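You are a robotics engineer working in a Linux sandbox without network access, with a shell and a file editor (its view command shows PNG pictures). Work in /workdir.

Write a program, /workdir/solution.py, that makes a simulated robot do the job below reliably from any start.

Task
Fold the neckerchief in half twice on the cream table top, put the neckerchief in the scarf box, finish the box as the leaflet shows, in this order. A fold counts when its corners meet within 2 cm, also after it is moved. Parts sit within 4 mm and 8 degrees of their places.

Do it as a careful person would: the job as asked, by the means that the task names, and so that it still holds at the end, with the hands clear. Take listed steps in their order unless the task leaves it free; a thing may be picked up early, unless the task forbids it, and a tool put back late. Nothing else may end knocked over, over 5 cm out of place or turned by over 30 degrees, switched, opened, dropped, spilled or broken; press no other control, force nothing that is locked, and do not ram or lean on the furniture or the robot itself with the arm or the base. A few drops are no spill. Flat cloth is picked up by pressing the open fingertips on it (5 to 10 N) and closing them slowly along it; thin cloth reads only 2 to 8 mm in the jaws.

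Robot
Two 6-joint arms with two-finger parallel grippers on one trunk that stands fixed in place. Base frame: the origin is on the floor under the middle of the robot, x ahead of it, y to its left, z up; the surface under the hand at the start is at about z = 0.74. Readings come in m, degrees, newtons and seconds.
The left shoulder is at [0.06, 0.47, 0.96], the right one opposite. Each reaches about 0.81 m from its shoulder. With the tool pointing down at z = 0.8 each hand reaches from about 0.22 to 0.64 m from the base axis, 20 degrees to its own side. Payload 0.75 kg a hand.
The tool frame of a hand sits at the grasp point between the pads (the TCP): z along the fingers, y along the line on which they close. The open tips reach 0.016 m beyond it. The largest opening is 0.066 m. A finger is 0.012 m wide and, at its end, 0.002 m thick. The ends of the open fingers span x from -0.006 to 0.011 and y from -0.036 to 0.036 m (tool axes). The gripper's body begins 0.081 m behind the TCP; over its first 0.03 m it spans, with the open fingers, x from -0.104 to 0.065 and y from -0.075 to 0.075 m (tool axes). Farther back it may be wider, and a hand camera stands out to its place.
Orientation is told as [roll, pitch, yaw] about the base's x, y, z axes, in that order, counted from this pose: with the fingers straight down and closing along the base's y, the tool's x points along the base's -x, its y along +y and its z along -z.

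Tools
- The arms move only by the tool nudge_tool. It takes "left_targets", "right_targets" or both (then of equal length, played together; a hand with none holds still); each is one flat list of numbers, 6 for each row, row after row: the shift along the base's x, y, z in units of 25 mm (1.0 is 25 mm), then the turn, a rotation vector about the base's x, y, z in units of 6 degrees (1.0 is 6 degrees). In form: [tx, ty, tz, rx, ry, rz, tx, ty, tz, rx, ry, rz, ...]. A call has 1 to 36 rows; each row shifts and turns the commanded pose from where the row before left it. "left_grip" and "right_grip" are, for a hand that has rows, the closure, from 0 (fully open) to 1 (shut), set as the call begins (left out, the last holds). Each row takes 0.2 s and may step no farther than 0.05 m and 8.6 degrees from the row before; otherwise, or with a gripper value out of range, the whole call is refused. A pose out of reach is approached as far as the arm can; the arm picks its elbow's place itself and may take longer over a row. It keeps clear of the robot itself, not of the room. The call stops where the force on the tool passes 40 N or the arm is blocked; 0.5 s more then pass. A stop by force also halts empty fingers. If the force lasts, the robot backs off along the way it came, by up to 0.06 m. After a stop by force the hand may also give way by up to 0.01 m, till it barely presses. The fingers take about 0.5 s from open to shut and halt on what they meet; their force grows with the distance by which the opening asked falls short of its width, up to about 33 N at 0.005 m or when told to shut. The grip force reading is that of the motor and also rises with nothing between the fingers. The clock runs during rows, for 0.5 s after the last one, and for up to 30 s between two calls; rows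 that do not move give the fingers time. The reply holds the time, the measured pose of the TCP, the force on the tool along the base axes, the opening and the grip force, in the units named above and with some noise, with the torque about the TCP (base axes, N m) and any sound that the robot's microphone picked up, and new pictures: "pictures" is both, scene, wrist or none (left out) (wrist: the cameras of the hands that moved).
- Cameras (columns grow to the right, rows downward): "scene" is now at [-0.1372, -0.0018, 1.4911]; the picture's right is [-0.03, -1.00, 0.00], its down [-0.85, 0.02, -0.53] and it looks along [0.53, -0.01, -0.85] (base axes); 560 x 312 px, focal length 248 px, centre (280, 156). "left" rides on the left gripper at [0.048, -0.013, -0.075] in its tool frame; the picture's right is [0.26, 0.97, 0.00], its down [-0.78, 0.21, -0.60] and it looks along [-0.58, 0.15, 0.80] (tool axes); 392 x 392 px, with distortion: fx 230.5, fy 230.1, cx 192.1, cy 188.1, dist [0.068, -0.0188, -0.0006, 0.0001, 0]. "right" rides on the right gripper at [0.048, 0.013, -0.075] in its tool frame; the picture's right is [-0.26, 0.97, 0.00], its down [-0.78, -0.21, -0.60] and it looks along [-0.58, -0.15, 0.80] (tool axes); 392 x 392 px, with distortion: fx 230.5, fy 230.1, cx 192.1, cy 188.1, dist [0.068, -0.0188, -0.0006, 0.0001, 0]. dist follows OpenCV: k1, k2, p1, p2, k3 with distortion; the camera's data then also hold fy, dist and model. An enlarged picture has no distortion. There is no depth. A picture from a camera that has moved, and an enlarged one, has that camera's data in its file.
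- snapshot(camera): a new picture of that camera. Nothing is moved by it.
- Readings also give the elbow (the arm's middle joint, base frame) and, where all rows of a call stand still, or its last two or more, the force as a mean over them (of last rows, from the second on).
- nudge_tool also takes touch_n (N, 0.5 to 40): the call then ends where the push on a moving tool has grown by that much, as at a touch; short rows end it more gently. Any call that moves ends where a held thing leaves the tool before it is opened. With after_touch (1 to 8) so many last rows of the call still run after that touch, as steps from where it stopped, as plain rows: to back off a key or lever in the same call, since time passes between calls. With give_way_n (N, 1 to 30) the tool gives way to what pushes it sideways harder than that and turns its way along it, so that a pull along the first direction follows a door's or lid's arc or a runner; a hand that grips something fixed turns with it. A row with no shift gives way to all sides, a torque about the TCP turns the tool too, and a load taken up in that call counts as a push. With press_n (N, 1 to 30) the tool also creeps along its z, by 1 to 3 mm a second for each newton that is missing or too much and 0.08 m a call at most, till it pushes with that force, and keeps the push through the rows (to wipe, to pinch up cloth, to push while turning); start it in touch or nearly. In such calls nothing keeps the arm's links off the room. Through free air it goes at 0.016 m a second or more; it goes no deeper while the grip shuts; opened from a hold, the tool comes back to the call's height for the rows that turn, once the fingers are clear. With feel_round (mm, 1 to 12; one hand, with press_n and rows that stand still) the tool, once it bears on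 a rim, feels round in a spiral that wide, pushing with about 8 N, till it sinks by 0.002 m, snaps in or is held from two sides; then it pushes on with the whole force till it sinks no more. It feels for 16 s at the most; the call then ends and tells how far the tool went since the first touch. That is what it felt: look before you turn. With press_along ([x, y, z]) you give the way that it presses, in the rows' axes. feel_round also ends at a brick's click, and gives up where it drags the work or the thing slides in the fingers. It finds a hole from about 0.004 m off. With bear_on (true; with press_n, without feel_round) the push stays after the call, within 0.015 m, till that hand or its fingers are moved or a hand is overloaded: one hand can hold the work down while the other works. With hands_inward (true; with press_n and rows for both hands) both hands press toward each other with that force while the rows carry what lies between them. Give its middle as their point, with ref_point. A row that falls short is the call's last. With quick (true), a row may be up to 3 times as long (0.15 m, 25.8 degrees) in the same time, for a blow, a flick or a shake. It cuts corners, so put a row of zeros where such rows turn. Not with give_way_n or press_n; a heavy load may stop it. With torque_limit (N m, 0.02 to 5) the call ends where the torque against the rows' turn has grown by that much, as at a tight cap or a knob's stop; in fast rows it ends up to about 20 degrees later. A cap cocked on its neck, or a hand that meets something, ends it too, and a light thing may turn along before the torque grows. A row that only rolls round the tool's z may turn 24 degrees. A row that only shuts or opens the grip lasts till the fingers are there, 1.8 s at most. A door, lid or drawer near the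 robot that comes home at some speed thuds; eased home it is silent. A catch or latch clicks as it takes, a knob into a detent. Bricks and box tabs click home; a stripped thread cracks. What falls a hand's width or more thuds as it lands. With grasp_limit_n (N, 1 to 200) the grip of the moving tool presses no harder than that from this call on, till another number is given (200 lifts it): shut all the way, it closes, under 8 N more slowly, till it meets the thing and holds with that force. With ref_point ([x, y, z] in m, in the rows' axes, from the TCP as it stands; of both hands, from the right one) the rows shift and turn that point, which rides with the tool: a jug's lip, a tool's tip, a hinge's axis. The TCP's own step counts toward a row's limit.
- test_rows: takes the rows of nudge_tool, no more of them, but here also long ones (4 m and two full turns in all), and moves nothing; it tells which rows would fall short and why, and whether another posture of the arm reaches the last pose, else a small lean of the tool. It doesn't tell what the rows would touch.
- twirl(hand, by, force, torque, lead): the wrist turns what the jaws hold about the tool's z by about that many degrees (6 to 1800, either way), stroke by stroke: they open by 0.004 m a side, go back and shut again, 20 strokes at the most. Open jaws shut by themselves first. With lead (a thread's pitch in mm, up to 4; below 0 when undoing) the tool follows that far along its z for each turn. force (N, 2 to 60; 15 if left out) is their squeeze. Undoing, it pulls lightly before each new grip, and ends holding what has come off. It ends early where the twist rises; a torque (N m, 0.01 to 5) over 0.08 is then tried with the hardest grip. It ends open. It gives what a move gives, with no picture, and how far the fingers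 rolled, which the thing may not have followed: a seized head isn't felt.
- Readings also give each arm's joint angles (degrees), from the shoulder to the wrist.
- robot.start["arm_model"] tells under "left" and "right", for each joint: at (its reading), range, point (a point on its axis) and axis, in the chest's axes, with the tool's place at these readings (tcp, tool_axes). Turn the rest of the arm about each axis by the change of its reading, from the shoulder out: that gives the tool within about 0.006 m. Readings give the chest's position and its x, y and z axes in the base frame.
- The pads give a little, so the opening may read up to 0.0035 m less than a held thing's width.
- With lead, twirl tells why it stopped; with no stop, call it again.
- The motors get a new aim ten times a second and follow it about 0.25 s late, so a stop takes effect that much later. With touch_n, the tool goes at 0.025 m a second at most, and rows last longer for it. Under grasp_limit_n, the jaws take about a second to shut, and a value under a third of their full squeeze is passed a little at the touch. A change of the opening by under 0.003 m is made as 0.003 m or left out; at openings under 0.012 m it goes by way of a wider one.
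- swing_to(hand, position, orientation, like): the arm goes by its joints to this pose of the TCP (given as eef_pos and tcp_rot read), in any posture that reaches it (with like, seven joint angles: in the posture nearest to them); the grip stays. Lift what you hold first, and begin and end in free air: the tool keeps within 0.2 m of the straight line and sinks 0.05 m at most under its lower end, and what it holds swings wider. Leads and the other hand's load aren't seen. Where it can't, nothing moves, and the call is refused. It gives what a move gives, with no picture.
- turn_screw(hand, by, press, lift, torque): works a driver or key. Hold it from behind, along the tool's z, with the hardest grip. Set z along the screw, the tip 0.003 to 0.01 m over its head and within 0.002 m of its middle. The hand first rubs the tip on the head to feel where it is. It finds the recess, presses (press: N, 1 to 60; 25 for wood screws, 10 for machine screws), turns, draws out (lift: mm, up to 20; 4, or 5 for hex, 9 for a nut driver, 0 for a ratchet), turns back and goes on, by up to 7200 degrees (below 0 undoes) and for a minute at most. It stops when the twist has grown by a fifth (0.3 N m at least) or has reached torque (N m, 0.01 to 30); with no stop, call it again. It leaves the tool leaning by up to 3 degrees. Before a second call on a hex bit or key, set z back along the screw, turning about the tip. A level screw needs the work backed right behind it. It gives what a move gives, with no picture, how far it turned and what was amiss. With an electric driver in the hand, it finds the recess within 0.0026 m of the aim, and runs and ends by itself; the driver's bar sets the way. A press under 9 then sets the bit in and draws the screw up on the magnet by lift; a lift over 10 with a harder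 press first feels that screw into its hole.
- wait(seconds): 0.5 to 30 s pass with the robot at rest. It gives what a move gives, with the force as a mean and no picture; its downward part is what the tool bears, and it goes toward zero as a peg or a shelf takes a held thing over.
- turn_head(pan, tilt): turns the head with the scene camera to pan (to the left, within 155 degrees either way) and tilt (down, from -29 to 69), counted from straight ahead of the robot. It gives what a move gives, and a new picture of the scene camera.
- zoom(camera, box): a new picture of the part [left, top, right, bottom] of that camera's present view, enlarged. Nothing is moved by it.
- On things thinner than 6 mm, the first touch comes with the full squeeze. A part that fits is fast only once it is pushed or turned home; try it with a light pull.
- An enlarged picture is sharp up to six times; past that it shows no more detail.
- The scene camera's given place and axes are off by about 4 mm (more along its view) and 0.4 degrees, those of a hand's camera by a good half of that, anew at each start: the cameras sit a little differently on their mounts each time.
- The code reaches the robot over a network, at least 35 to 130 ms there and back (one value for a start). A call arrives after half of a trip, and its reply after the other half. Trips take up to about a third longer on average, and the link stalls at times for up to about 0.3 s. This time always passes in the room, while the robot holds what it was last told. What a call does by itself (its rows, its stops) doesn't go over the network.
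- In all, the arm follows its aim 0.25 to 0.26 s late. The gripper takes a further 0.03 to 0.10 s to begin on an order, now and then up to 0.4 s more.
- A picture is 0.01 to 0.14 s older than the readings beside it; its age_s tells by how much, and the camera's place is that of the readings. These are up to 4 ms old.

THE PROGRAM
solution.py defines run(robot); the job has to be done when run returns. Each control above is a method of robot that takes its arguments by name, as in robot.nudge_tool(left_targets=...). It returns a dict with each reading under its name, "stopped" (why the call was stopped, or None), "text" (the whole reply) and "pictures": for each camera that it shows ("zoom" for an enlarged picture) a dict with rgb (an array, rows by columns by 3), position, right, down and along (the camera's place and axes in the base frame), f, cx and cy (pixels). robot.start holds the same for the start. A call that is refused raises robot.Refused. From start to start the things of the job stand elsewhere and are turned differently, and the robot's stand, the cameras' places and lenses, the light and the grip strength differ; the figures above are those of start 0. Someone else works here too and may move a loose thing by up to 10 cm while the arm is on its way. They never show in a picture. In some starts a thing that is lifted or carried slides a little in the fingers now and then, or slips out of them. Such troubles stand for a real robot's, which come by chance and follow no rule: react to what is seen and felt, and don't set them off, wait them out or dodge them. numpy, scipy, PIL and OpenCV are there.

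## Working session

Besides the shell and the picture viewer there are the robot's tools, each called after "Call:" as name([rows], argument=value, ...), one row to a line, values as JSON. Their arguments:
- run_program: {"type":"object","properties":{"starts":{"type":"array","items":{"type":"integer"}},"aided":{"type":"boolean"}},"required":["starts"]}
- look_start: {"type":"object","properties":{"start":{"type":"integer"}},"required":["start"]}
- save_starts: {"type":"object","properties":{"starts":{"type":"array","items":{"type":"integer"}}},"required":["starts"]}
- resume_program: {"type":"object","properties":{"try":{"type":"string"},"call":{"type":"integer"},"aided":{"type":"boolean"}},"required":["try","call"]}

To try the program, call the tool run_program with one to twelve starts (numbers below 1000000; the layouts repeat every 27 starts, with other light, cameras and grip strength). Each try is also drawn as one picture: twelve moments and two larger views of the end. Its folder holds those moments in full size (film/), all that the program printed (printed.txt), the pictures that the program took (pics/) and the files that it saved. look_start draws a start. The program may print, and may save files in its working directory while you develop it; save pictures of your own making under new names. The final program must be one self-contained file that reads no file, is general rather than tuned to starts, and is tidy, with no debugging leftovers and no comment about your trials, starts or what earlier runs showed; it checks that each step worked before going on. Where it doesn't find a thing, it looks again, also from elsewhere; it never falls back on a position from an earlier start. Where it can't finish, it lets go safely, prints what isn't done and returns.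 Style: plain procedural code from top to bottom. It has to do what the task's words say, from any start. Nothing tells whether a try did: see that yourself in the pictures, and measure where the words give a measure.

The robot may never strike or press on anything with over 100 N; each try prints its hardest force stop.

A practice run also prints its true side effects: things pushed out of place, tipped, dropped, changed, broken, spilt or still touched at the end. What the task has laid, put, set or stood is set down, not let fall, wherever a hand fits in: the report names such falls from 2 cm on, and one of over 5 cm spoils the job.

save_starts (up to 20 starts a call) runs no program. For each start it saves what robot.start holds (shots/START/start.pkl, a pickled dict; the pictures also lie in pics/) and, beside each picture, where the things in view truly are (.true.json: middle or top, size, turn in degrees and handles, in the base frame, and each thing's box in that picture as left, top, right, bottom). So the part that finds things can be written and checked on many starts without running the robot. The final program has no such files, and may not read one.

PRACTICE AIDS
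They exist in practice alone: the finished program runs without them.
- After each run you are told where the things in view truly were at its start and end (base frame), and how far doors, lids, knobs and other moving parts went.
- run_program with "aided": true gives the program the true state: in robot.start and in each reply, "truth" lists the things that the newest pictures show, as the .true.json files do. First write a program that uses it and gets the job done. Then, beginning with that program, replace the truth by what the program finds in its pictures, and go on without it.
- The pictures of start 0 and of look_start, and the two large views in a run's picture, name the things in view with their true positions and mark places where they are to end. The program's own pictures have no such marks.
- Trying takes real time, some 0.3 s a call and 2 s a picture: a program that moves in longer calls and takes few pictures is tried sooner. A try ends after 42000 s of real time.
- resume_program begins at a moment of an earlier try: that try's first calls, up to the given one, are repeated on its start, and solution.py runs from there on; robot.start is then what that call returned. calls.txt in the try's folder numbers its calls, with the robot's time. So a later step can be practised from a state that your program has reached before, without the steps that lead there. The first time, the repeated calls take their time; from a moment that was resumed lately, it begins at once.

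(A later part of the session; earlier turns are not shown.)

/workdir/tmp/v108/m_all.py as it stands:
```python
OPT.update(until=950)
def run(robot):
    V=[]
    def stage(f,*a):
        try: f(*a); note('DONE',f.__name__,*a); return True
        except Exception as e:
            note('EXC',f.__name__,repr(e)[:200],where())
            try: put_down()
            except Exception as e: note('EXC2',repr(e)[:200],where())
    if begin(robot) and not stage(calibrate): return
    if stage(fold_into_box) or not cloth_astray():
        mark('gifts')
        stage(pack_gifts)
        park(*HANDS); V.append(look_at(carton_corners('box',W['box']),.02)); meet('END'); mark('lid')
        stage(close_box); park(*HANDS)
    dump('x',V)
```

```bash
cd /workdir; cat dev/p7c_job.py; cat dev/m_all.py
```

```text
# ---------------------------------------------------------------- the neckerchief, from the heap into the box

def edge_holds(plan, corner, corners):
    """Where the edge that begins at a flat corner can be pinched: (length from the corner, sheet)."""
    holds = [(CORNER_HOLD[0], corner)] + follow_edge(plan, corner)
    for other in corners:
        way = unit(other[0] - corner[0])
        if 0.3 < dist(other[0], corner[0]) < 0.41 and other[2] @ corner[2] > 0.5 and min(corner[1] @ way, -other[1] @ way) > 0.8:
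            return holds + [(CLOTH - CORNER_HOLD[0], np.array([on_sheet(other, (CLOTH, 0)), -other[1], other[2]]))]
    return holds


def edge_pair(plan, corners):
    """Pinches (xy, yaw, lean) for both hands on one edge, as far apart as can be, with the length of edge between them
    and the way in which the cloth lies from it; None if there are none."""
    ways, best = [way for sheet in corners for way in (sheet, flipped(sheet))], (0.2, None)
    for corner in ways:
        holds = edge_holds(plan, corner, ways)
        if holds[-1][0] - holds[0][0] < best[0]:
            continue
        pinches = {hand: [(u, xy, *pinch_choice(hand, xy, sheet[1], wrap(bearing(sheet[1]) - 90, 180)))
                          for u, sheet in holds for xy in [on_sheet(sheet, (u, CORNER_HOLD[1]))]] for hand in HANDS}
        for u, left, cost, *left_grip in pinches["left"]:
            for v, right, more, *right_grip in pinches["right"]:
                score = abs(u - v) - 0.008 * (cost + more) + 0.03 * (unit(left - right)[1] - 1)
                if score > best[0] and left[1] > right[1] and dist(left, right) > 0.19:
                    best = score, ({"left": (left, *left_grip), "right": (right, *right_grip)}, abs(u - v), corner[2])
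    return best[1]


def spread_by_edge(plan, spots, length, inward):
    if pinch_pair(plan, spots):
        line = bearing(spots["left"][0] - spots["right"][0])
        yaws = {hand: 180 * round((yaw + 90 - line) / 180) for hand, (_, yaw, _) in spots.items()}
        note("edge pair", length, line, yaws)
        lay_flat(length + 0.01, yaws, inward @ heading(line - 90) > 0)


def spread_from_heap(plan, attempt):
    holds = hang_by_two_corners(plan, attempt)
    if holds is not None:
        lay_flat(CLOTH - 0.052, {hand: hold["twist"] - SIDE[hand] * 45 for hand, hold in holds.items()}, True)


def cloth_astray():
    """Whether much of the cloth lies on the box or the lid, or away from the middle of the table."""
    cartons = np.vstack([carton_blocks(name) for name in SHAPES])
    return len(W["cloth"]) > 0 and np.mean([abs(xy[1] - cloth_middle()) > 0.3 or xy[0] > 0.7 or clearance([above(xy, 0.0)], cartons) < 0
                                            for xy in W["cloth"]]) > 0.3


def fetch_cloth(attempt):
    """Pinches the cloth where it lies, clear of the box's walls, and lifts it to the middle of the table."""
    middle, box = np.median(W["cloth"], axis=0), flat_frame(W["box"])
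    hand = "right" if middle[1] < cloth_middle() else "left"
    in_box = np.abs(apply(np.linalg.inv(box), np.c_[W["cloth"], np.zeros(len(W["cloth"]))])[:, :2] - [-0.029, 0]).max(1) < 0.085
    for k in np.argsort(np.linalg.norm(W["cloth"] - middle, axis=1))[attempt % 3:]:
        xy, way = W["cloth"][k], W["box"][2] + 45 * (attempt % 4 // 2) + 90 * (attempt % 2)
        cost, yaw, lean = (0, wrap(way, 180), 0) if in_box[k] and hand == "right" else pinch_choice(hand, xy, heading(way))
        if cost < 3:
            hover({hand: (xy, yaw, lean)})
            if pinch({hand: (xy, yaw, lean)}, 0.008):
                haul({hand: [(*xy, 0.25, yaw), (*(xy + unit(shoulder(hand)[:2] - xy) * 0.05), 0.42, yaw),
                             (0.36, cloth_middle() + SIDE[hand] * 0.1, 0.4, outward(hand, (0.36, 0)))]})
            return


def fold_point(plan, sheets, i):
    """Where the i-th line of nodes goes round the fold, and how much longer the print makes the half under it."""
    j = max(j for k, j in sheets if k == i and j < 3)
    inner = on_sheet(sheets[i, j], NODES[[i, j]])
    rest = cloth_ends(plan, inner, sheets[i, j][2])
    point = inner + unit(sheets[i, j][2]) * rest
    return point, CLOTH - NODES[j] - rest - dist(point, on_sheet(sheets[i, 0], (NODES[i], 0)))


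def read_fold(plan, edges):
    """Of a cloth that is well folded once: the middles of its open edge and of its fold, and the way from the fold to
    that edge. Otherwise None."""
    for edge in edges:
        if all(node in edge for node in ((0, 0), (3, 0), (6, 0), (3, 2))) and edge[3, 0][2][0] < -0.9 and 0.45 < share_covered(plan) < 0.58:
            for i, u, side in ((0, 0, -1), (6, CLOTH, 1)):
                sheet = edge[i, 0]
                corner, out, aside = on_sheet(sheet, (u, 0)), -sheet[2], side * sheet[1]
                step, shear, longer = overhang(plan, corner, out, aside), overhang(plan, corner, aside, out), fold_point(plan, edge, i)[1]
                note("ONCE", np.array([step, shear, longer]) * 1000)
                if not (-0.002 < step < 0.013 and shear < 0.01 and -0.005 < longer < 0.026):
                    return None
            sheet = edge_middle(plan, edge)
            return on_sheet(sheet, (CLOTH / 2, 0)), fold_point(plan, edge, 3)[0], heading(bearing(sheet[1] * np.sign(sheet[1][1])) - 90)
    return None


def read_square(plan, sheets):
    """Of a cloth that is well folded twice: its sheets, told so that v runs toward the last fold. Otherwise None."""
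    if not all(node in sheets for node in ((0, 0), (0, 1), (1, 0), (1, 1))) or not 0.21 < share_covered(plan) < 0.31:
        return None
    turned = {(j, i): flipped(sheet) for (i, j), sheet in sheets.items()}
    sheets, turned = sorted((sheets, turned), key=lambda told: told[1, 1][2] @ heading(40))
    corner, u, v = sheets[0, 0]
    juts = overhang(plan, corner, -u, v), overhang(plan, corner, -v, u)
    longer = fold_point(plan, sheets, 1)[1], fold_point(plan, turned, 1)[1]
    note("TWICE", np.array([*juts, *longer]) * 1000, share_covered(plan))
    return sheets if max(juts) < 0.0135 and juts[1] > 0 and -0.015 < longer[0] < 0.022 and -0.014 < longer[1] < 0.026 else None


def box_square(plan, sheets, attempt):
    """Takes the square next to its closed corner, which stands a little off the table, and draws it into the box."""
    sheet = sheets.get((2, 2), sheets[1, 1])
    inner = on_sheet(sheet, (CLOTH / 2 - (0.031, 0.019, 0.049)[attempt % 3], 0.15))
    target = inner + unit(sheet[2]) * (cloth_ends(plan, inner, sheet[2]) - 0.014)
    box = locate_carton("box")[0]
    W["box"] = W["box"] if box is None else box
    if scoop(target, bearing(-sheet[1] - sheet[2])):
        draw_into_box(bearing(on_sheet(sheet, (CLOTH / 4, CLOTH / 4)) - target))


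def cloth_boxed():
    """Whether the cloth lies folded in its compartment."""
    inside = [clearance([above(xy, 0.0)], carton_blocks("box")) < 0 for xy in W["cloth"]]
    square = square_in_box() if np.sum(inside) > 0.6 * len(inside) else None
    if square is None:
        return False
    meet("BOXED")
    shift, turned = square
    return CLOTH / 4 * abs(heading(turned)).sum() + abs(shift @ flat_frame(W["box"])[:2, :2]).max() < COMPARTMENT_HALF + 0.035


def next_step(attempt, done):
    """Looks at the cloth and gives what comes next for it: a function and its arguments. `done` lists the earlier steps."""
    def fresh(step, times=2):
        return done[-times:] != [step] * times
    if cloth_astray():
        return fetch_cloth, attempt
    plan = see_cloth()
    found = find_corners(plan, 0.4)
    corners = [sheet for sheet, _ in found]
    edges = by_edges(flat_part(plan, corners))
    note("NODES", len(corners), len(edges[0]))
    true_state(plan)  # DEV
    square = read_square(plan, edges[0]) if fresh(box_square, 4) else None
    if square is not None:
        return box_square, plan, square, done.count(box_square)
    fold = read_fold(plan, edges) if fresh(second_fold) else None
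    if fold is not None:
        return second_fold, plan, *fold
    # The far corners of the spread cloth stay outside as they are. One that laying has not flattened must go elsewhere.
    spread = len(edges[0]) >= (40 if done[-1:] == [spread_by_edge] else 44)
    curled, weary = W.pop("curled", False) and spread, done.count(spread_from_heap) + done.count(spread_by_edge) > 7
    spots = middle_spots(plan, edges) if fresh(first_fold) and spread and (far_corners_clean(plan, found) or weary) else None
    if spots is not None:
        return first_fold, plan, spots
    pair = edge_pair(plan, corners) if fresh(spread_by_edge, 3) and not curled else None
    if pair is not None:
        return spread_by_edge, plan, *pair
    return spread_from_heap, plan, [step is spread_from_heap for step in [None, *done][::-1]].index(False)


def fold_into_box():
    done = []
    for attempt in range(40):
        try:
            clear_the_table()
            mark("look")
            if cloth_boxed():
                return
            step, *arguments = next_step(attempt, done)
            if W["reply"]["time_s"] > OPT["until"] or len(done) >= OPT["steps"]: break  # DEV
            done.append(step)
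            note("STEP", step.__name__)
            step(*arguments)
        except (Trouble, W["robot"].Refused) as trouble:
            note("TROUBLE", trouble, where())
            unload()
        put_down()
    raise Trouble("the neckerchief is not folded and in the box")
OPT.update(until=1000,steps=30,gifts=760)
def run(robot):
    V=[]
    def stage(f,*a):
        try: f(*a); note('DONE',f.__name__,*a); return True
        except Exception as e:
            note('EXC',f.__name__,repr(e)[:200],where())
            try: put_down()
            except Exception as e: note('EXC2',repr(e)[:200],where())
    if begin(robot) and not stage(calibrate): return
    if stage(fold_into_box) and W['reply']['time_s']<OPT['gifts']:
        mark('gifts')
        stage(pack_gifts)
        park(*HANDS); V.append(look_at(carton_corners('box',W['box']),.02)); meet('END'); mark('lid')
        stage(close_box); park(*HANDS)
    dump('x',V)
    if 'MOCK' not in globals(): W['robot'].turn_head(pan=0,tilt=-25)
```

```bash
cd /workdir; cat dev/p7_cloth.py
```

```text
# ---------------------------------------------------------------- holding the cloth

CLOTH_SQUEEZE = 7
PINCH_SPAN = 0.045
ONE_LAYER = 0.0026                          # a pinched single layer reads less than this
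CORNER_HOLD = np.array([0.031, 0.015])      # along the edge on which the jaws close, and in from it


def holds_cloth(*hands):
    return all(opening(hand) > 0.0012 for hand in hands)


def pinch_choice(hand, xy, way, wish=None):
    """(cost, yaw, lean) of the easiest pinch at xy that closes along `way`; the cost is infinite if there is none."""
    best = (np.inf, 0.0, 0.0)
    out, blocks = outward(hand, xy), np.vstack([[PLATE], carton_blocks("box"), carton_blocks("lid")])
    for yaw in (out + wrap(bearing(way) + side - out) for side in (90, -90)):
        ahead = 1 if abs(yaw - out) < 90 else -1
        for lean in np.array([0, 6, 12, -8, 18, 24, -16, 30, 36]) * ahead:
            T = tool_pose(above(xy, 0.0), yaw, lean)
            if clearance(gripper_points(T, PINCH_SPAN), blocks) > 0.008 and reaches(hand, T, shifted(T, UP * 0.08)):
                best = min(best, (abs(lean) / 15 + abs(yaw - (out if wish is None else wish)) / 90, yaw, lean))
                break
    return best


def hover(spots, aside=0.0):
    """Brings the open hands over their spots (xy, yaw, lean), each from its own side, and has their cameras look."""
    goals = {hand: tool_pose(above(xy, 0.075), yaw, lean) for hand, (xy, yaw, lean) in spots.items()}
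    if aside:
        swing({hand: shifted(T, [0, aside * SIDE[hand], 0.03]) for hand, T in goals.items()})
    swing(goals, grips={hand: JAWS for hand in spots}, rest=2, pictures="wrist")


def close_look(hand, plan, xy, radius=0.09):
    """Where the hand's picture shows the bit of cloth that the plan has at xy; None if it is no longer there."""
    view = hand_view(hand)
    close = cloth_plan(view, xy - 0.12, xy + 0.12)
    points = xy + patch((-radius, radius), (-radius, radius))
    points = points[np.linalg.norm(points - xy, axis=1) < radius]
    shift = np.zeros(2)
    for blur in (0.005, 0.002):
        due = plan_at(plan, points, blur)[0]

        def misses(shift):
            ink, seen = plan_at(close, points + shift, blur)
            return (ink - seen * due) / max(np.linalg.norm(seen * due), 1e-3)
        shift = least_squares(lambda shift: np.r_[misses(shift), 10 * shift], shift, x_scale=1e-3, max_nfev=12).x
    note("close look", hand, shift * 1000, "%.2f" % (misses(shift) ** 2).sum())
    dump("close_" + hand, (view, plan["view"], xy))
    return xy + shift if (misses(shift) ** 2).sum() < 0.6 and np.linalg.norm(shift) < 0.012 else None


def come_down(goals, span):
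    """Lowers the hands to their goals in steps that never go back up, so that the joints' friction keeps its way."""
    for attempt in range(3):
        glide({hand: [shifted(T, UP * 0.04)] for hand, T in goals.items()}, step=0.02, grips=span if isinstance(span, dict) else dict.fromkeys(goals, span))
        for room in (0.029, 0.021, 0.015, 0.01, 0.006, 0.003):
            glide({hand: [shifted(T, UP * min(room, pose(hand)[2, 3] - T[2, 3] - 0.0015))] for hand, T in goals.items()}, step=0.015)
        note("down", [(pose(hand) - T)[:3, 3] * 1000 for hand, T in goals.items()])
        if all(abs((pose(hand) - T)[:2, 3] @ T[:2, 1]) < 0.002 for hand, T in goals.items()):
            break


def press_on(spots, high=0.0, span=PINCH_SPAN, force=7):
    """Presses the open fingertips evenly on the cloth at each spot (xy, yaw, lean)."""
    come_down({hand: tool_pose(above(xy, 0.002 + high), yaw, lean) for hand, (xy, yaw, lean) in spots.items()}, span)
    still(spots, 8, press_n=force, press_along=[0, 0, -1])
    level = {hand: np.r_[0, 0, 0, np.cross(UP, pose(hand)[:3, 1]) * pose(hand)[2, 1]] for hand in spots}
    nudge({hand: [row] + [np.zeros(6)] * 3 for hand, row in level.items()}, press_n=force, press_along=[0, 0, -1])
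    note("pressed", [(tips(hand) - above(spots[hand][0], 0)) * 1000 for hand in spots])
    peek("pressed", spots)


def press_true(spots, high):
    """Presses on the cloth, and once more with a better aim where a hand has slid along the line on which it closes."""
    aims = dict(spots)
    for _ in range(3):
        press_on(aims, high)
        ways = {hand: heading(yaw + 90) for hand, (_, yaw, _) in aims.items()}
        slid = {hand: (tips(hand)[:2] - spots[hand][0]) @ way for hand, way in ways.items()}
        aims = {hand: (xy - slid[hand] * ways[hand], *grip) for hand, (xy, *grip) in aims.items() if abs(slid[hand]) > 0.0032}
        if not aims:
            return


def gather(hands, force=7):
    """Shuts the pressing fingers slowly."""
    still(hands, 10, {hand: 0 for hand in hands}, press_n=force, press_along=[0, 0, -1], grasp_limit_n=CLOTH_SQUEEZE)
    stuck = [hand for hand in hands if opening(hand) > 0.0055]
    if stuck:
        note("stuck", [opening(hand) for hand in hands])
        still(stuck, 5, dict.fromkeys(stuck, 0), press_n=force, grasp_limit_n=CLOTH_SQUEEZE + 2)
    note("pinched", [(hand, opening(hand)) for hand in hands])
    peek("pinched", hands)


def pinch(spots, high=0.0, exact=False):
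    """Pinches the cloth at each spot (xy, yaw, lean) and lifts a little; tells whether the hands have it."""
    (press_true if exact else press_on)(spots, high)
    gather(list(spots))
    lift(spots, 0.04)
    note("lifted", [opening(hand) for hand in spots])
    return holds_cloth(*spots) and all(opening(hand) < 0.007 for hand in spots)


def leaning_poses(hand, points, sag=0.025):
    """Tool poses for (x, y, height, yaw) of the fingertips, leaning outward as far as the reach asks for."""
    leans = [0]
    for *xy, height, yaw in points:
        out = outward(hand, xy)             # the motors' aim lies above and beyond the sagging hand
        poses = ((lean, tool_pose(above(xy, height), yaw, lean, out)) for lean in range(max(leans[-1] - 8, 0), 110, 4))
        leans.append(next((lean for lean, T in poses if reaches(hand, T, shifted(T, sag * np.r_[heading(out) / 2, 1]), margin=5)), None))
        if leans[-1] is None:
            raise Trouble(f"the {hand} arm cannot carry the cloth to {np.round([*xy, height], 2)}")
    leans, steps = np.array(leans[1:]), np.arange(len(points))
    leans = (leans - 6 * abs(steps[:, None] - steps)).max(1)
    leans = np.convolve(np.pad(leans, 1, "edge"), [0.25, 0.5, 0.25], "valid")
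    return [tool_pose(above(xy, height), yaw, lean, outward(hand, xy)) for (*xy, height, yaw), lean in zip(points, leans)]


def haul(paths, brisk=False, **options):
    """Takes the fingertips through (x, y, height, yaw), in one quick row each if brisk; tells whether they have got there
    with the cloth."""
    points = {hand: [np.r_[tips(hand) - UP * W["table"], yaw_of(hand)]] for hand in paths}
    for goals in zip(*paths.values()):
        count = 3 if brisk else 1 + int(max(max(dist(points[hand][-1][:3], goal[:3]) / 0.03, abs(points[hand][-1][3] - goal[3]) / 6)
                                            for hand, goal in zip(paths, goals)))
        for hand, goal in zip(paths, goals):
            points[hand] += list(np.linspace(points[hand][-1], goal, count + 1)[1:])
    for hand, way in points.items():        # the wrist does not roll all the way round
        for point in way[1:]:
            point[3] = np.clip(point[3], outward(hand, point) - 160, outward(hand, point) + 160)
    begun = 1
    for sag in (0.025, 0.055):              # an arm that has fallen short goes on with more lean
        poses = {hand: leaning_poses(hand, way[begun:], sag) for hand, way in points.items()}
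        if brisk:
            glide({hand: way[2::3] for hand, way in poses.items()}, 0.148, 24.0, quick=True, **options)
        else:
            glide(poses, 0.046, **options)
        left = sum(np.linalg.norm(np.array(way)[:, :3] + UP * W["table"] - tips(hand), axis=1) for hand, way in points.items())
        note("haul", [((tips(hand) - above(way[-1], way[-1][2])) * 1000).round() for hand, way in points.items()], [opening(hand) for hand in paths])
        if left[-1] < 0.04 * len(paths) or brisk or W["reply"]["stopped"] or not holds_cloth(*paths):
            break
        begun = max(int(left.argmin()), 1)
    return holds_cloth(*paths) and left[-1] < 0.05 * len(paths)


def haul_both(path, half, yaws, **options):
    """Takes both hands, `half` to either side of the cloth's middle line, through (x, height)."""
    return haul({hand: [(x, cloth_middle() + SIDE[hand] * half, height, yaws[hand]) for x, height in path] for hand in HANDS},
                **options)


def let_go(*hands):
    """Opens the hands and draws them back from the cloth."""
    still(hands, 3, dict.fromkeys(hands, 0.035))
    glide({hand: [shifted(pose(hand), -0.07 * pose(hand)[:3, 2])] for hand in hands}, step=0.015)


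def put_down():
    """Lays what the hands still hold of the cloth on the middle of the table, and parks them."""
    holding = [hand for hand in HANDS if holds_cloth(hand) and opening(hand) < 0.015 and tips(hand)[2] > W["table"] + 0.05]
    for hand in HANDS:
        if hand not in holding and tips(hand)[2] < W["table"] + 0.06:
            still([hand], 3, {hand: max(opening(hand), 0.035)})
    park(*(hand for hand in HANDS if hand not in holding))
    if holding:
        half = min(dist(tips("left"), tips("right")) / 2, 0.15) if len(holding) == 2 else 0.05
        try:
            haul({hand: [(x, cloth_middle() + SIDE[hand] * half, height, np.clip(yaw_of(hand), -135, 135))
                         for x, height in ((0.36, np.clip(tips(hand)[2] - W["table"], 0.15, 0.3)), (0.46, 0.04))] for hand in holding})
        finally:
            let_go(*holding)
            park(*holding)


# ---------------------------------------------------------------- spreading the cloth

def hold_on(hand, sheet, u, doubt):
    """A hold on the sheet's first edge, at the length u along it."""
    xy, corner = on_sheet(sheet, (u, CORNER_HOLD[1])), bool(u < CLOTH / 2)
    inward = bearing(unit(sheet[2]) + corner * unit(sheet[1]))
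    cost, yaw, lean = pinch_choice(hand, xy, sheet[1], inward + SIDE[hand] * 40)
    return {"hand": hand, "spot": (xy, yaw, lean), "corner": corner, "cost": cost + doubt,
            "twist": SIDE[hand] * 40 + wrap(yaw - inward - SIDE[hand] * 40)}


def corner_holds(hand, plan, sheets):
    """Holds at flat corners, closing along each sheet's first edge."""
    near = patch((0.006, 0.065), (0.006, 0.03))
    return [hold_on(hand, sheet, CORNER_HOLD[0], 4 * (print_misses(plan, sheet, near, 0.002) ** 2).sum()) for sheet in sheets]


def single_holds(hands, plan, worth, borders=True):
    """Holds on a single layer, the best first. worth(xy) tells how well a place suits; below zero it does not."""
    corners = [way for sheet, _ in find_corners(plan, 0.42) if worth(sheet[0]) > 0 for way in (sheet, flipped(sheet))]
    edges = [(sheet, 3 + 8 * miss - worth(xy)) for sheet, miss in (find_borders(plan) if borders else [])
             for xy in [on_sheet(sheet, (CLOTH / 2, 0))] if worth(xy) > 0]
    holds = [hold for hand in hands for hold in corner_holds(hand, plan, corners)]
    holds += [hold_on(hand, sheet, CLOTH / 2, doubt) for hand in hands for sheet, doubt in sorted(edges, key=lambda edge: edge[1])[:12]]
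    return sorted((hold for hold in holds if hold["cost"] < np.inf), key=lambda hold: hold["cost"])


def take_hold(plan, hold, thickest=ONE_LAYER):
    """Pinches the cloth at a hold; lets go again if more than one layer has come along."""
    hand, (xy, yaw, lean) = hold["hand"], hold["spot"]
    dump("tip", (plan["view"], [], hold["spot"]))
    note("HOLD", hand, "corner" * hold["corner"], xy, "%.0f %.0f cost %.1f twist %.0f" % (yaw, lean, hold["cost"], hold["twist"]))
    hover({hand: hold["spot"]})
    xy = close_look(hand, plan, xy, 0.04)
    if xy is not None and pinch({hand: (xy, yaw, lean)}, 0.002) and opening(hand) < thickest:
        return True
    if xy is not None:
        lift([hand], -0.025)
        let_go(hand)
    park(hand)
    return False


def table_end():
    """An x at which cloth hangs down in front of the table. Drawn up over the edge from there, it cannot tuck under."""
    return 0.175 + ahead()


def trail_tip(hold, turned, lower):
    """Lets the cloth hang from one hold and draws it onto the table, so that its farthest corner trails. Gives the way to that."""
    hand, side = hold["hand"], SIDE[hold["hand"]]
    start, end = np.array([table_end(), -side * 0.07]), np.array([0.59 + ahead(), side * 0.19])
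    yaw = hold["twist"] - side * (148 - turned)
    up = [(*tips(hand)[:2], 0.3, yaw_of(hand)), (0.3, -side * 0.02, 0.55, yaw), (*start, 0.55, yaw)]
    over = [(*start, 0.4 - lower, yaw), (*(start + end) / 2, 0.37 - lower, yaw), (*end, 0.27 - lower, yaw)]
    return unit(start - end) if haul({hand: up}, rest=5) and haul({hand: over}, rest=1) else None


def on_corner(hold):
    """Whether a hand has a corner and nothing else."""
    return hold["corner"] and opening(hold["hand"]) < ONE_LAYER


def trail_corner(holds, half):
    """Lets the cloth hang from two holds and draws it onto the table. Gives the plan and the holds on corners that trail
    there, the best first: those next to a corner that is held."""
    yaws = {hand: hold["twist"] - SIDE[hand] * 90 for hand, hold in holds.items()}
    near = table_end()
    if not haul_both([(0.42, 0.3), (0.3, 0.44), (near, 0.44)], half, yaws, rest=5):
        return None, []
    oc("hang0")
    if not haul_both([(near, 0.22), (near + 0.2, 0.19), (near + 0.42, 0.07)], half, yaws, rest=1):
        return None, []
    plan = see_cloth()
    dump("trail", plan["view"])
    meet("TRAILED")
    sheets, found = [way for sheet, _ in find_corners(plan, 0.42) for way in (sheet, flipped(sheet))], []
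    keepers = [hand for hand in HANDS if on_corner(holds[hand])]
    for keeper in keepers or HANDS:
        for sheet in sheets:
            way = tips(keeper)[:2] - sheet[0]
            if 0.25 < np.linalg.norm(way) < 0.4 and unit(way) @ unit(sheet[1]) > 0.9 or not keepers and way[0] > 0.15:
                along, across = corner_holds(OTHER[keeper], plan, [sheet, flipped(sheet)])
                found += [{**along, "last": bool(keepers)}, {**across, "last": bool(keepers), "cost": across["cost"] + 2}]
    return plan, sorted((hold for hold in found if hold["cost"] < np.inf), key=lambda hold: hold["cost"])


def hang_by_two_corners(plan, attempt):
    """From any heap: gets a corner into each hand, two that are neighbours. Gives the holds, or None.

    Hung from a point of its edge, the cloth ends in a corner; hung from that point and that corner, in a neighbour of it.
    """
    middle = np.median(W["cloth"], axis=0)
    choices = single_holds(HANDS, plan, lambda xy: 10 * dist(xy, middle))
    choices = [hold for k, hold in enumerate(choices) if all(dist(hold["spot"][0], other["spot"][0]) > 0.025 for other in choices[:k])]
    if attempt % 4 >= min(len(choices) + 1, 3) or not choices:
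        return fetch_cloth(attempt // 2)
    kept, new, lower = choices[attempt % 4 % len(choices)], None, 0.0
    if not take_hold(plan, kept, 0.003 + 0.001 * (attempt % 4)):
        return None
    for turned in (0, 50, -40, 90, 0, 50):
        if new is None:
            way = trail_tip(kept, turned, lower)
            if way is None:
                return None
            plan = see_cloth()
            dump("trail", plan["view"])
            meet("TRAILED")
            last = ((plan["low"] + cloth_outline(plan)[0] * plan["cell"]) @ way).max()
            if last - tips(kept["hand"])[:2] @ way < 0.2:
                lower = min(lower + 0.1, 0.2)
            choices = single_holds([OTHER[kept["hand"]]], plan, lambda xy: 20 * (xy @ way - last + 0.1), on_corner(kept) or turned == 90)
            if not choices or not take_hold(plan, choices[0]):
                continue
            new = choices[0]
        mark("PC")
        holds = {hold["hand"]: hold for hold in (kept, new)}
        half = dist(tips("left"), tips("right")) / 2
        plan, choices = trail_corner(holds, half)
        if not choices and holds_cloth(*HANDS):
            plan, choices = trail_corner(holds, half - 0.03)
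        if not holds_cloth(*HANDS):
            return None
        free = choices[0]["hand"] if choices else (kept if on_corner(new) else new)["hand"]
        kept, new, lower = holds[OTHER[free]], None, 0.0
        let_go(free)
        if choices and take_hold(plan, choices[0]):
            new = choices[0]
            if new["last"]:
                return {hold["hand"]: hold for hold in (kept, new)}
        else:
            park(free)
    return None


def pull_taut(most):
    """Takes the hands apart up to this distance, but gives way as soon as the cloth holds them back. Gives half the distance."""
    def apart(step):
        nudge({hand: [[0, SIDE[hand] * step / 2, 0, 0, 0, 0], np.zeros(6)] for hand in HANDS})
        return tips("left")[1] - tips("right")[1]
    widths = [apart(0.012)]
    while widths[-1] < most - 0.008 and len(widths) < 12:
        widths.append(apart(0.012))
        if widths[-1] - widths[-2] < 0.006:
            widths.append(apart(-0.026))
            break
    note("taut", np.array(widths) * 1000)
    return widths[-1] / 2


# The x and the height of the hands. The first way begins with a level run, so that the hem trails when it lands and does not tuck under.
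LAY_TOWARD = [(0.655, 0.412), (0.517, 0.392), (0.455, 0.29), (0.41, 0.155), (0.315, 0.068), (0.262, 0.018)]
LAY_AWAY = [(0.175, 0.29), (0.3, 0.27), (0.45, 0.2), (0.56, 0.11), (0.617, 0.05), (0.635, 0.028)]


def far_corners_clean(plan, corners):
    """Whether both corners that point away from the robot lie flat to their very tips."""
    outline, clean = plan["low"] + cloth_outline(plan)[0] * plan["cell"], 0
    for sheet, miss in corners:
        inward, near = unit(sheet[1] + sheet[2]), outline[np.linalg.norm(outline - sheet[0], axis=1) < 0.06]
        short = ((near - sheet[0]) @ inward).min(initial=0.06)
        note("CORNER", sheet[0], "%.2f %.0f" % (miss, short * 1000))
        clean += inward[0] < -0.3 and miss < 0.125 and short < 0.012
    return clean >= 2


def lay_flat(length, yaws, toward):
    """Lets the cloth hang taut from two holds on one edge, `length` apart at the most, and lays it out.

    The cloth has to trail on the side on which it leaves the fingers, toward the robot or away, or the held hem ends rolled over.
    """
    x = np.clip((tips("left")[0] + tips("right")[0]) / 2, 0.36, 0.48)
    if not haul_both([(x, 0.15), (x, 0.39)], length / 2 - 0.045, yaws):
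        return
    half = pull_taut(length)
    reach = shoulder("left")[0] + np.sqrt(0.7 ** 2 - (shoulder("left")[1] + abs(cloth_middle()) - half) ** 2)
    path = [(min(x + ahead(), reach), height) for x, height in (LAY_TOWARD if toward else LAY_AWAY)]
    if not toward:
        if haul_both([(0.3, 0.47), (table_end(), 0.47)], half, yaws, rest=6) and haul_both(path, half, yaws, rest=2):
            let_go(*HANDS)
        return
    for way_up in ([], [(0.42, 0.3), (0.5, 0.42)], [(0.36, 0.3), (0.42, 0.45), (0.58, 0.44)]):
        if not haul_both(way_up + path[:1], half, yaws, rest=10):
            return
        oc("hang1")
        if not haul_both(path[1:], half, yaws, brisk=True, rest=2):
            return
        plan = see_cloth()
        dump("laid", plan["view"]); meet("LAID")  # DEV
        W["curled"] = not far_corners_clean(plan, find_corners(plan, 0.3))
        if not W["curled"]:
            break
    let_go(*HANDS)
```

```bash
cd /workdir; cat dev/p6_print.py; cat dev/p8_dev.py dev/x_util.py; cat dev/off.py; cat tmp/k9.py
```

```text
# ---------------------------------------------------------------- reading the neckerchief's print

CLOTH = 0.39                                # length of a side
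LYING = 0.002                               # height of the cloth's upper face on the table
CELL = 0.002


def ink_of_print(u, v):
    """The print at the distances u and v from two edges: 1 is white, 0 red and -1 blue."""
    inside = np.minimum(np.minimum(u, CLOTH - u), np.minimum(v, CLOTH - v))
    i, j = np.round((u - CLOTH / 2) / 0.03), np.round((v - CLOTH / 2) / 0.03)
    off = abs(u - CLOTH / 2 - 0.03 * i) + abs(v - CLOTH / 2 - 0.03 * j)
    dots = np.where((i + j) % 2, off < 0.008, 0.6 * (off < 0.0035)) * (inside > 0.06)
    return dots + (abs(inside - 0.0172) < 0.0033) - 1.0 * (abs(inside - 0.0455) < 0.0055)


def soft_print(blur):
    """The blurred print, one cell a millimetre."""
    if ("print", blur) not in W:
        u, v = (np.mgrid[:round(CLOTH * 1000), :round(CLOTH * 1000)] + 0.5) / 1000
        W["print", blur] = cv2.GaussianBlur(ink_of_print(u, v).astype(np.float32), (0, 0), blur * 1000)
    return W["print", blur]


def cloth_plan(view, low, high, height=LYING, cell=CELL):
    """The inks that a picture shows between two corners of the table, redrawn from above."""
    fine, seen = plan_of(view, low, np.asarray(high) + 1e-6, height, cell / 2)
    red, blue, light = colour(view, fine, 0.5)
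    if view["camera"] != "scene":           # the black fingers hide what is behind them
        seen &= cv2.dilate(((light < -1.1) & (red < 0.3) & (blue < 0.3)).astype(np.uint8), np.ones((5, 5))) == 0
    ink = np.clip((0.8 - red) / 0.6, 0, 1) * np.clip((0.28 - blue) / 0.08, -1, 1)
    rows, columns = np.array(ink.shape) // 2 * 2
    ink, red, seen = (cv2.resize(part[:rows, :columns].astype(np.float32), (columns // 2, rows // 2), interpolation=cv2.INTER_AREA)
                      for part in (ink * seen, cloth_red(view, fine) & seen, seen))
    return {"ink": ink, "red": red > 0.5, "seen": seen > 0.9, "low": np.asarray(low) + cell / 4, "cell": cell}


def plan_at(plan, points, blur):
    """The blurred ink at these points of the table, and how well they are seen."""
    if blur not in plan:
        plan[blur] = [cv2.GaussianBlur(plan[part].astype(np.float32), (0, 0), blur / plan["cell"]) for part in ("ink", "seen")]
    return [map_coordinates(part, ((points - plan["low"]) / plan["cell"]).T, order=1) for part in plan[blur]]


def print_misses(plan, sheet, uv, blur):
    """How the plan differs from the print at the cloth points uv, laid out by sheet = (corner, way of u, way of v)."""
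    ink, seen = plan_at(plan, on_sheet(sheet, uv), blur)
    due = map_coordinates(soft_print(blur + 0.0003), uv.T * 1000 - 0.5, order=1, mode="nearest")
    return (ink - seen * due) / max(np.linalg.norm(seen * due), 1e-3) + (seen.mean() < 0.4) / np.sqrt(len(uv))


def on_sheet(sheet, uv):
    return sheet[0] + np.asarray(uv, float) @ sheet[1:]


def patch(u_range, v_range):
    return np.mgrid[u_range[0]:u_range[1]:0.0025, v_range[0]:v_range[1]:0.0025].reshape(2, -1).T


def fit_print(plan, sheet, uv, blurs=(0.003, 0.0015)):
    """Shifts, turns and shears the sheet till its print matches the plan at uv; gives it with what is left over."""
    middle = uv.mean(0)

    def laid(x):
        ways = np.array([heading(x[2]) * x[4], heading(x[3]) * x[5]])
        return np.vstack([x[:2] - middle @ ways, ways])
    x = guess = np.r_[on_sheet(sheet, middle), bearing(sheet[1]), bearing(sheet[2]), 1.0, 1.0]
    for blur in blurs:
        x = least_squares(lambda x: np.r_[print_misses(plan, laid(x), uv, blur), (x - guess) * [12, 12, 0.008, 0.008, 2, 2]], x,
                          x_scale=[1e-3, 1e-3, 1.0, 1.0, 0.02, 0.02], max_nfev=12).x
    return laid(x), float((print_misses(plan, laid(x), uv, blurs[-1]) ** 2).sum())


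CORNER_PATCH = patch((0.006, 0.085), (0.006, 0.085))


def find_corners(plan, limit=0.5):
    """The cloth's corners that lie flat and in sight, clearest first: (sheet, how badly the print matches)."""
    ink = cv2.GaussianBlur(plan["ink"], (0, 0), 0.002 / plan["cell"])
    reach = int(0.1 / plan["cell"])
    grid = np.stack(np.mgrid[-reach:reach + 1, -reach:reach + 1], -1) * plan["cell"]
    halves = {1: [], -1: []}
    for angle in range(0, 360, 6):
        for side, misses in halves.items():
            u, v = grid @ heading(angle), grid @ heading(angle + 90 * side)
            used = ((v > 0.005) & (v < np.minimum(u, 0.062)) & (u < 0.085)).astype(np.float32)
            due = used * map_coordinates(soft_print(0.0023), [u * 1000, v * 1000], order=1, mode="nearest")
            misses.append(1 + (cv2.filter2D(ink * ink, -1, used) - 2 * cv2.filter2D(ink, -1, due)) / (due ** 2).sum())
    first, second = np.array(halves[1]), np.array(halves[-1])
    both = np.array([first + np.roll(second, -k, 0) + 0.02 * abs(k - 15) for k in range(12, 19)])
    best = both.min((0, 1)) / 2
    fits = []
    while best.min() < limit + 0.25 and len(fits) < 8:
        i, j = np.unravel_index(best.argmin(), best.shape)
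        k, angle = np.unravel_index(both[:, :, i, j].argmin(), both.shape[:2])
        sheet = np.array([plan["low"] + plan["cell"] * np.array([i, j]), heading(6 * angle), heading(6 * (angle + 12 + k))])
        fits.append(fit_print(plan, sheet, CORNER_PATCH))
        cv2.circle(best, (int(j), int(i)), int(0.035 / plan["cell"]), 9.0, -1)
    corners = []
    for sheet, miss in sorted(fits, key=lambda fit: fit[1]):
        if miss < limit and abs(sheet[1] @ sheet[2]) < 0.42 and all(dist(sheet[0], other[0]) > 0.025 for other, _ in corners):
            corners.append((sheet, miss))
    return corners


NODES = np.linspace(0.03, CLOTH - 0.03, 7)  # the print is followed from node to node


def node_patch(node):
    return patch(*np.clip(NODES[list(node), None] + [-0.045, 0.045], [0.006, 0.08], [CLOTH - 0.08, CLOTH - 0.006]))


def follow_print(plan, corner):
    """How the cloth lies as far as its print can be followed from a corner: a sheet for each node (i, j)."""
    sheets, waiting, tried = {}, [(0.0, (0, 0), corner)], []
    while waiting:
        waiting.sort(key=lambda entry: -entry[0])
        _, node, guess = waiting.pop()
        if node in sheets or tried.count(node) > 1:
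            continue
        tried.append(node)
        sheet, miss = fit_print(plan, guess, node_patch(node), (0.004, 0.002))
        uv = NODES[list(node)]
        if miss < 0.3 and dist(on_sheet(sheet, uv), on_sheet(guess, uv)) < 0.01 and abs(sheet[1] @ sheet[2]) < 0.45:
            sheets[node] = sheet
            waiting += [(miss, (node[0] + i, node[1] + j), sheet) for i, j in ((1, 0), (0, 1), (-1, 0), (0, -1))
                        if 0 <= node[0] + i < len(NODES) and 0 <= node[1] + j < len(NODES)]
    return sheets


def flipped(sheet):
    return sheet[[0, 2, 1]]


def follow_edge(plan, sheet):
    """How the border lies as far as it can be followed from a corner along its first edge: (length, sheet)."""
    found = [(0.04, sheet)]
    for u in np.arange(0.06, 0.33, 0.02):
        fit, miss = fit_print(plan, found[-1][1], patch((u - 0.03, u + 0.03), (0.006, 0.056)), (0.004, 0.002))
        if miss < 0.25 and dist(on_sheet(fit, (u, 0.02)), on_sheet(found[-1][1], (u, 0.02))) < 0.012:
            found.append((u, np.array([on_sheet(fit, (u, 0)) - u * unit(fit[1]), unit(fit[1]), fit[2]])))
        elif u > found[-1][0] + 0.07:
            break
    return found[1:]


def flat_part(plan, corners):
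    """The largest part of the cloth that can be followed from one of its corners."""
    best = {}
    for corner in corners:
        if all(dist(on_sheet(sheet, NODES[list(node)]), corner[0]) > 0.06 for node, sheet in best.items()):
            best = max(best, follow_print(plan, corner), key=len)
    return best


def by_edges(sheets):
    """The same sheets four times, told from each edge in turn; the next edge begins where this one ends."""
    edges = [sheets]
    for _ in range(3):
        edges.append({(j, len(NODES) - 1 - i): np.array([on_sheet(sheet, (CLOTH, 0)), sheet[2], -sheet[1]])
                      for (i, j), sheet in edges[-1].items()})
    return edges


def cloth_middle():
    """The y on which the cloth is spread: between box and lid, and as nearly ahead of the robot as can be."""
    return W["cloth middle"]


def see_cloth():
    """The plan of the table's middle, from the head camera."""
    low, high = np.array([0.2, cloth_middle() - 0.3]), np.array([0.68, cloth_middle() + 0.3])
    view = look_at([above((x, y), 0.0) for x in (low[0] + 0.02, high[0]) for y in (low[1], high[1])], 0.0)
    plan = cloth_plan(view, low, high)
    plan["view"] = view  # DEV
    return plan


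def cloth_outline(plan):
    """The outline of the largest piece of cloth in the plan, as cells and as a filled mask."""
    filled = np.zeros(plan["red"].shape, np.uint8)
    closed = cv2.morphologyEx(plan["red"].astype(np.uint8), cv2.MORPH_CLOSE, cv2.getStructuringElement(cv2.MORPH_ELLIPSE, (11, 11)))
    outlines = cv2.findContours(closed, cv2.RETR_EXTERNAL, cv2.CHAIN_APPROX_NONE)[0]
    if not outlines or max(map(cv2.contourArea, outlines)) * plan["cell"] ** 2 < 0.002:
        raise Trouble("the neckerchief is not in sight")
    outline = max(outlines, key=cv2.contourArea)
    return outline[:, 0, ::-1], cv2.drawContours(filled, [outline], -1, 1, -1)


BORDER_PATCHES = [patch((CLOTH / 2 - 0.026, CLOTH / 2 + 0.026), (0.006, depth)) for depth in (0.036, 0.058)]


def find_borders(plan):
    """The stretches of the outline that are the cloth's own edge: (sheet with u = CLOTH / 2 there, how badly the print matches)."""
    outline = plan["low"] + cloth_outline(plan)[0] * plan["cell"]
    borders = []
    for k in range(0, len(outline), 6):
        along = unit(outline[(k + 9) % len(outline)] - outline[k - 9])
        inward = heading(bearing(along) + 90)
        sheet, miss = fit_print(plan, np.array([outline[k] - CLOTH / 2 * along, along, inward]), BORDER_PATCHES[0])
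        if miss < 0.55 and abs((on_sheet(sheet, (CLOTH / 2, 0)) - outline[k]) @ inward) < 0.007:
            borders.append((sheet, miss + 0.4 * min((print_misses(plan, sheet, BORDER_PATCHES[1], 0.002) ** 2).sum(), 0.8)))
    return borders


# ======== development only
import pickle, base64, zlib, time
np.set_printoptions(precision=3, suppress=True, linewidth=200)
LOG = open("log.txt", "w")
CALLS = [0]; CPU = [0]
def note(*a):
    print("%.0f #%d" % (W["reply"]["time_s"], CALLS[0]), *a, file=LOG, flush=True)
class Tap:
    def __init__(self, robot): self._r = robot; self.start = robot.start; self.Refused = robot.Refused
    def __getattr__(self, name):
        def call(**kw):
            cpu = time.process_time() - CPU[0]; r = getattr(self._r, name)(**kw); CALLS[0] += 1; CPU[0] = time.process_time()
            if kw.get('quick'): note('quick rows', len(kw.get('left_targets', kw.get('right_targets'))) // 6, 'took %.2f cpu %.2f' % (r['time_s'] - W['reply']['time_s'], cpu))
            if r.get("truth"):
                for t in r["truth"]: TRUTH[t["name"] + ("" if "centre" in t else " top")] = t
            if r.get("stopped") and "as much as was asked" not in r["stopped"] or "short" in r["text"]:
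                note("!!", name, r.get("stopped"), [l for l in r["text"].split("\n") if "short" in l])
            for l in r["text"].split("\n"):
                if "sound" in l or "hear" in l: note("~~", l)
            return r
        return call
TRUTH = {}
def mark(name):
    if "MOCK" in globals(): return
    pickle.dump(({k: v for k, v in W.items() if k != "robot" and isinstance(k, str)}, CALLS[0]), open("mark_%03d_%s.pkl" % (CALLS[0], name), "wb"))
    note("MARK", name, CALLS[0])
def dump(name, obj):
    pickle.dump((obj, {k: v for k, v in W.items() if k != "robot" and isinstance(k, str)}, dict(TRUTH)), open("%03d_%s.pkl" % (CALLS[0], name), "wb"))
def begin(robot):
    if STATE:
        st = robot.start
        key = min(STATE, key=lambda k: abs(k[-1] - st.get("time_s", k[-1])) + (np.abs(np.array(k[:-1]) - st["left_joint angles"]).sum() if "left_joint angles" in st else 0))
        state, n = pickle.loads(zlib.decompress(base64.b64decode(STATE[key])))
        W.update(state); W["robot"] = Tap(robot); CALLS[0] = n; W["reply"]["pictures"] = {}
        if "left_eef_pos" in robot.start: W["reply"] = robot.start
        note("resumed", n, list(st)[:6]); look()
        return False
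    W.update(robot=Tap(robot), reply=robot.start, table=0.74, scene={"mount": np.eye(4)})
    load_arms(robot.start)
    return True
def oc(tag=''):
    look()
    if 'neckerchief' not in TRUTH: return None
    t=TRUTH['neckerchief']; note(tag,np.array(t['own_corners']).ravel(),t['lies_open']); return np.array(t['own_corners'])
def st(tag,h):
    r=W['reply']; note(tag,tips(h),r[h+'_ft_force'],r[h+'_grip_width'],r[h+'_gripper_force'])
PEEK=[0]
def peek(tag,hands):
    if PEEK[0]:
        for h in hands: dump("peek_%s_%s"%(tag,h),hand_view(h))
def meet(tag):
    c=oc(tag)
    if c is not None:
        d=sorted((round(1000*dist(c[i],c[j])),i,j) for i in range(4) for j in range(i)); note(tag,'MEET',d[:2],'max',d[-1][0])
    return c
OFFSET={'left':0,'right':0}
def hanging(tag):
    c=oc()
    if c is None: return
    for h in HANDS:
        t=tips(h); k=np.argsort(abs(c[:,1]-t[1]))[:2]; note(tag,h,k,[(c[i]-t)*1000 for i in sorted(k)])
OPT={}
import os
def pick(options):
    k=len(os.listdir('/workdir/runs')); note('PICK',k,options[k%len(options)]); return options[k%len(options)]
C0=[None]
def drawn(tag):
    c=oc()
    if c is not None and C0[0] is not None: note('DRAWN',tag,((c-C0[0])[:,1]*1000).round())
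SHOTS=[]
def where():
    import traceback, sys
    return '<'.join(f.name for f in traceback.extract_tb(sys.exc_info()[2])[::-1])
def true_state(plan):
    c=meet('STATE'); dump('state',plan['view'])
    if c is None: return 'open'
    d=sorted(dist(c[i],c[j]) for i in range(4) for j in range(i))
    if d[-1]<.02: return 'twice'
    o=TRUTH['neckerchief']['lies_open']
    if d[1]<.02 and .34<d[2] and d[-1]<.42 and .42<o<.58: return 'once'
    return 'open'
def zone(V, c=(.42, 0), b=.25): V.append(look_at([above(c, 0)], b))
def brief(tag,h,t0):
    r=W['reply']
    note(tag,'dt %.1f'%(r['time_s']-t0),'z %.4f'%tips(h)[2],'tilt %.1f %.1f'%tuple(np.degrees(pose(h)[2,[1,0]])),'fz',r[h+'_ft_force'][2],'w',r[h+'_grip_width'],'F',r[h+'_gripper_force'])
def crop(v): return {'rgb':cv2.resize(v['rgb'][10:290,56:336],(312,312))}
def guarded(f):
    def run(robot):
        V=[]; begin(robot)
        try: f(V)
        except Exception as e:
            import traceback; note('EXC',' | '.join(l.strip() for l in traceback.format_exc().split('\n') if '~' not in l and '^' not in l)[-420:])
        dump('x',V)
    return run
"""offline helper: from off import *"""
import glob,pickle,json,sys
for _p in sorted(glob.glob('/workdir/dev/p[1-7]*.py')): exec(compile(open(_p).read(),_p,'exec'))
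np.set_printoptions(precision=3,suppress=True,linewidth=200)
def note(*a): print(*a)
def mark(*a): pass
def dump(*a): pass
def meet(*a): pass
def loadpic(base):
    p=json.load(open(base+'.json')); p['rgb']=cv2.imread(base+'.png')[...,::-1].copy()
    for k in('position','right','down','along'): p[k]=np.array(p[k])
    return p
def start(s):
    d=pickle.load(open(f'/workdir/shots/{s}/start.pkl','rb'))
    W.update(reply=d,table=.74,scene={'mount':np.eye(4)}); load_arms(d)
    v=view_of(d['pictures']['scene'],'scene'); learn_tint(v); W['overview']=v
    T={t['name']:t for t in json.load(open(f'/workdir/shots/{s}/pics/000_scene.true.json'))['things'] if 'centre' in t}
    return v,T
def load(f):
    obj,st,T=pickle.load(open(f,'rb')); W.update(st); return obj,T
def montage(path,ims,cols,sc=1):
    ims=[cv2.resize(np.ascontiguousarray(i),None,fx=sc,fy=sc,interpolation=cv2.INTER_AREA if sc<1 else cv2.INTER_CUBIC) if sc!=1 else i for i in ims]
    ims=[np.dstack([i]*3) if i.ndim==2 else i for i in ims]
    H=max(i.shape[0] for i in ims); Wd=max(i.shape[1] for i in ims)
    ims=[cv2.copyMakeBorder(np.ascontiguousarray(i),0,H-i.shape[0]+2,0,Wd-i.shape[1]+2,0) for i in ims]
    while len(ims)%cols: ims.append(ims[0]*0)
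    cv2.imwrite(path,np.vstack([np.hstack(ims[i:i+cols]) for i in range(0,len(ims),cols)])[...,::-1])
def draw_corners(v,plan,corners,T=None,sc=1.0):
    lo=plan['low']; hi=lo+np.array(plan['ink'].shape)*plan['cell']; c=.0015/sc
    im=plan_of(v,lo,hi,.002,c)[0][::-1,::-1].copy()
    def px(p): q=(np.asarray(p)[:2]-lo)/c; return (int(im.shape[1]-1-q[1]),int(im.shape[0]-1-q[0]))
    for sh,m in corners:
        for k in (1,2): cv2.line(im,px(sh[0]),px(sh[0]+.07*sh[k]),(0,255,0) if m<.5 else (0,160,255),1)
        cv2.putText(im,'%.2f'%m,px(sh[0]),0,.45,(0,0,0),1)
    if T and 'neckerchief' in T:
        for p in T['neckerchief']['own_corners']: cv2.circle(im,px(p),3,(0,255,255),1)
    return im
def draw_nodes(v,plan,sheets,T=None,sc=1.0):
    im=draw_corners(v,plan,[],T,sc); lo=plan['low']; c=.0015/sc
    def px(p): q=(np.asarray(p)[:2]-lo)/c; return (int(im.shape[1]-1-q[1]),int(im.shape[0]-1-q[0]))
    for n,sh in sheets.items():
        p=on_sheet(sh,NODES[list(n)])
        for k in (1,2): cv2.line(im,px(p-.012*sh[k]),px(p+.012*sh[k]),(0,255,0),1)
    return im
def margins(grips,path,show=True):
    worst={}
    for h in HANDS:
        poses=[bar_poses(grips,*p)[h] for p in path]; q=solve_arm(h,poses[0],None,-30); out=[]
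        for A,B in zip(poses,poses[1:]):
            Q=[]
            for t in np.linspace(0,1,7)[1:]:
                q=None if q is None else solve_arm(h,between(A,B,t),q,-60)
                if q is not None: Q.append(np.degrees(q))
            if q is None: out.append((-99,'X')); continue
            Q=np.array(Q); c=clearance(gripper_points(B,0),np.array([PLATE]))
            m=[Q[:,2].min()-20,Q[:,4].min()-8,126-Q[:,4].max(),175-abs(Q[:,5]).max(),175-abs(Q[:,3]).max(),c*1000,70-Q[:,1].max()]
            out.append((round(min(m)),'espRfPh'[int(np.argmin(m))]))
        if show: print(h,' '.join('%d%s'%o for o in out))
        worst[h]=min(out)
    return worst
def run_dir(r): return '/workdir/runs/%s_start%s'%tuple(r.split('_'))
def zoom_at(d,call):
    """the zoom picture taken at (or last before) this call; W must be loaded"""
    z=[int(l.split()[0]) for l in open(d+'/calls.txt') if l.split()[-1]=='zoom']; P=sorted(glob.glob(d+'/pics/*_zoom.png'),key=lambda f:int(f.split('/')[-1].split('_')[0]))
    k=max(i for i,c in enumerate(z) if c<=call)
    return view_of(loadpic(P[k][:-4]),'scene')
import sys; sys.path.insert(0,'/workdir/dev')
from off import *
st,n=pickle.load(open('/workdir/runs/111_start9/mark_213_look.pkl','rb')) if 0 else pickle.load(open(sorted(glob.glob('/workdir/runs/111_start9/mark_*look.pkl'))[0],'rb')); W.update(st)
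print(np.degrees(W['left']['range']).round(), np.degrees(W['right']['range']).round().T)
for name,yaws in (('X',{'left':180,'right':180}),('Y',{'left':0,'right':0}),('tails in',{'left':180,'right':0}),('cams in',{'left':0,'right':180})):
  grips={h:(.092,yaws[h]) for h in HANDS}
  for toe in (0,12):
    print('==',name,'toe',toe)
    for h in HANDS:
      for x,hh in ((.19,.2),(.25,.13),(.35,.09),(.46,.02)):
        out=[]
        q=None
        for roll in (0,-15,-30,-45,-60,-75):
            T=bar_poses(grips,x,0,hh,90,roll,(toe,toe))[h]; q=solve_arm(h,T,q,-90)
            if q is None: out.append('--'); break
            d=np.degrees(q); out.append('e%3.0f f%4.0f p%3.0f r%4.0f'%(d[2],d[3],d[4],d[5]))
        print(h[0],x,' | '.join(out))
  if name=='Y': break
```

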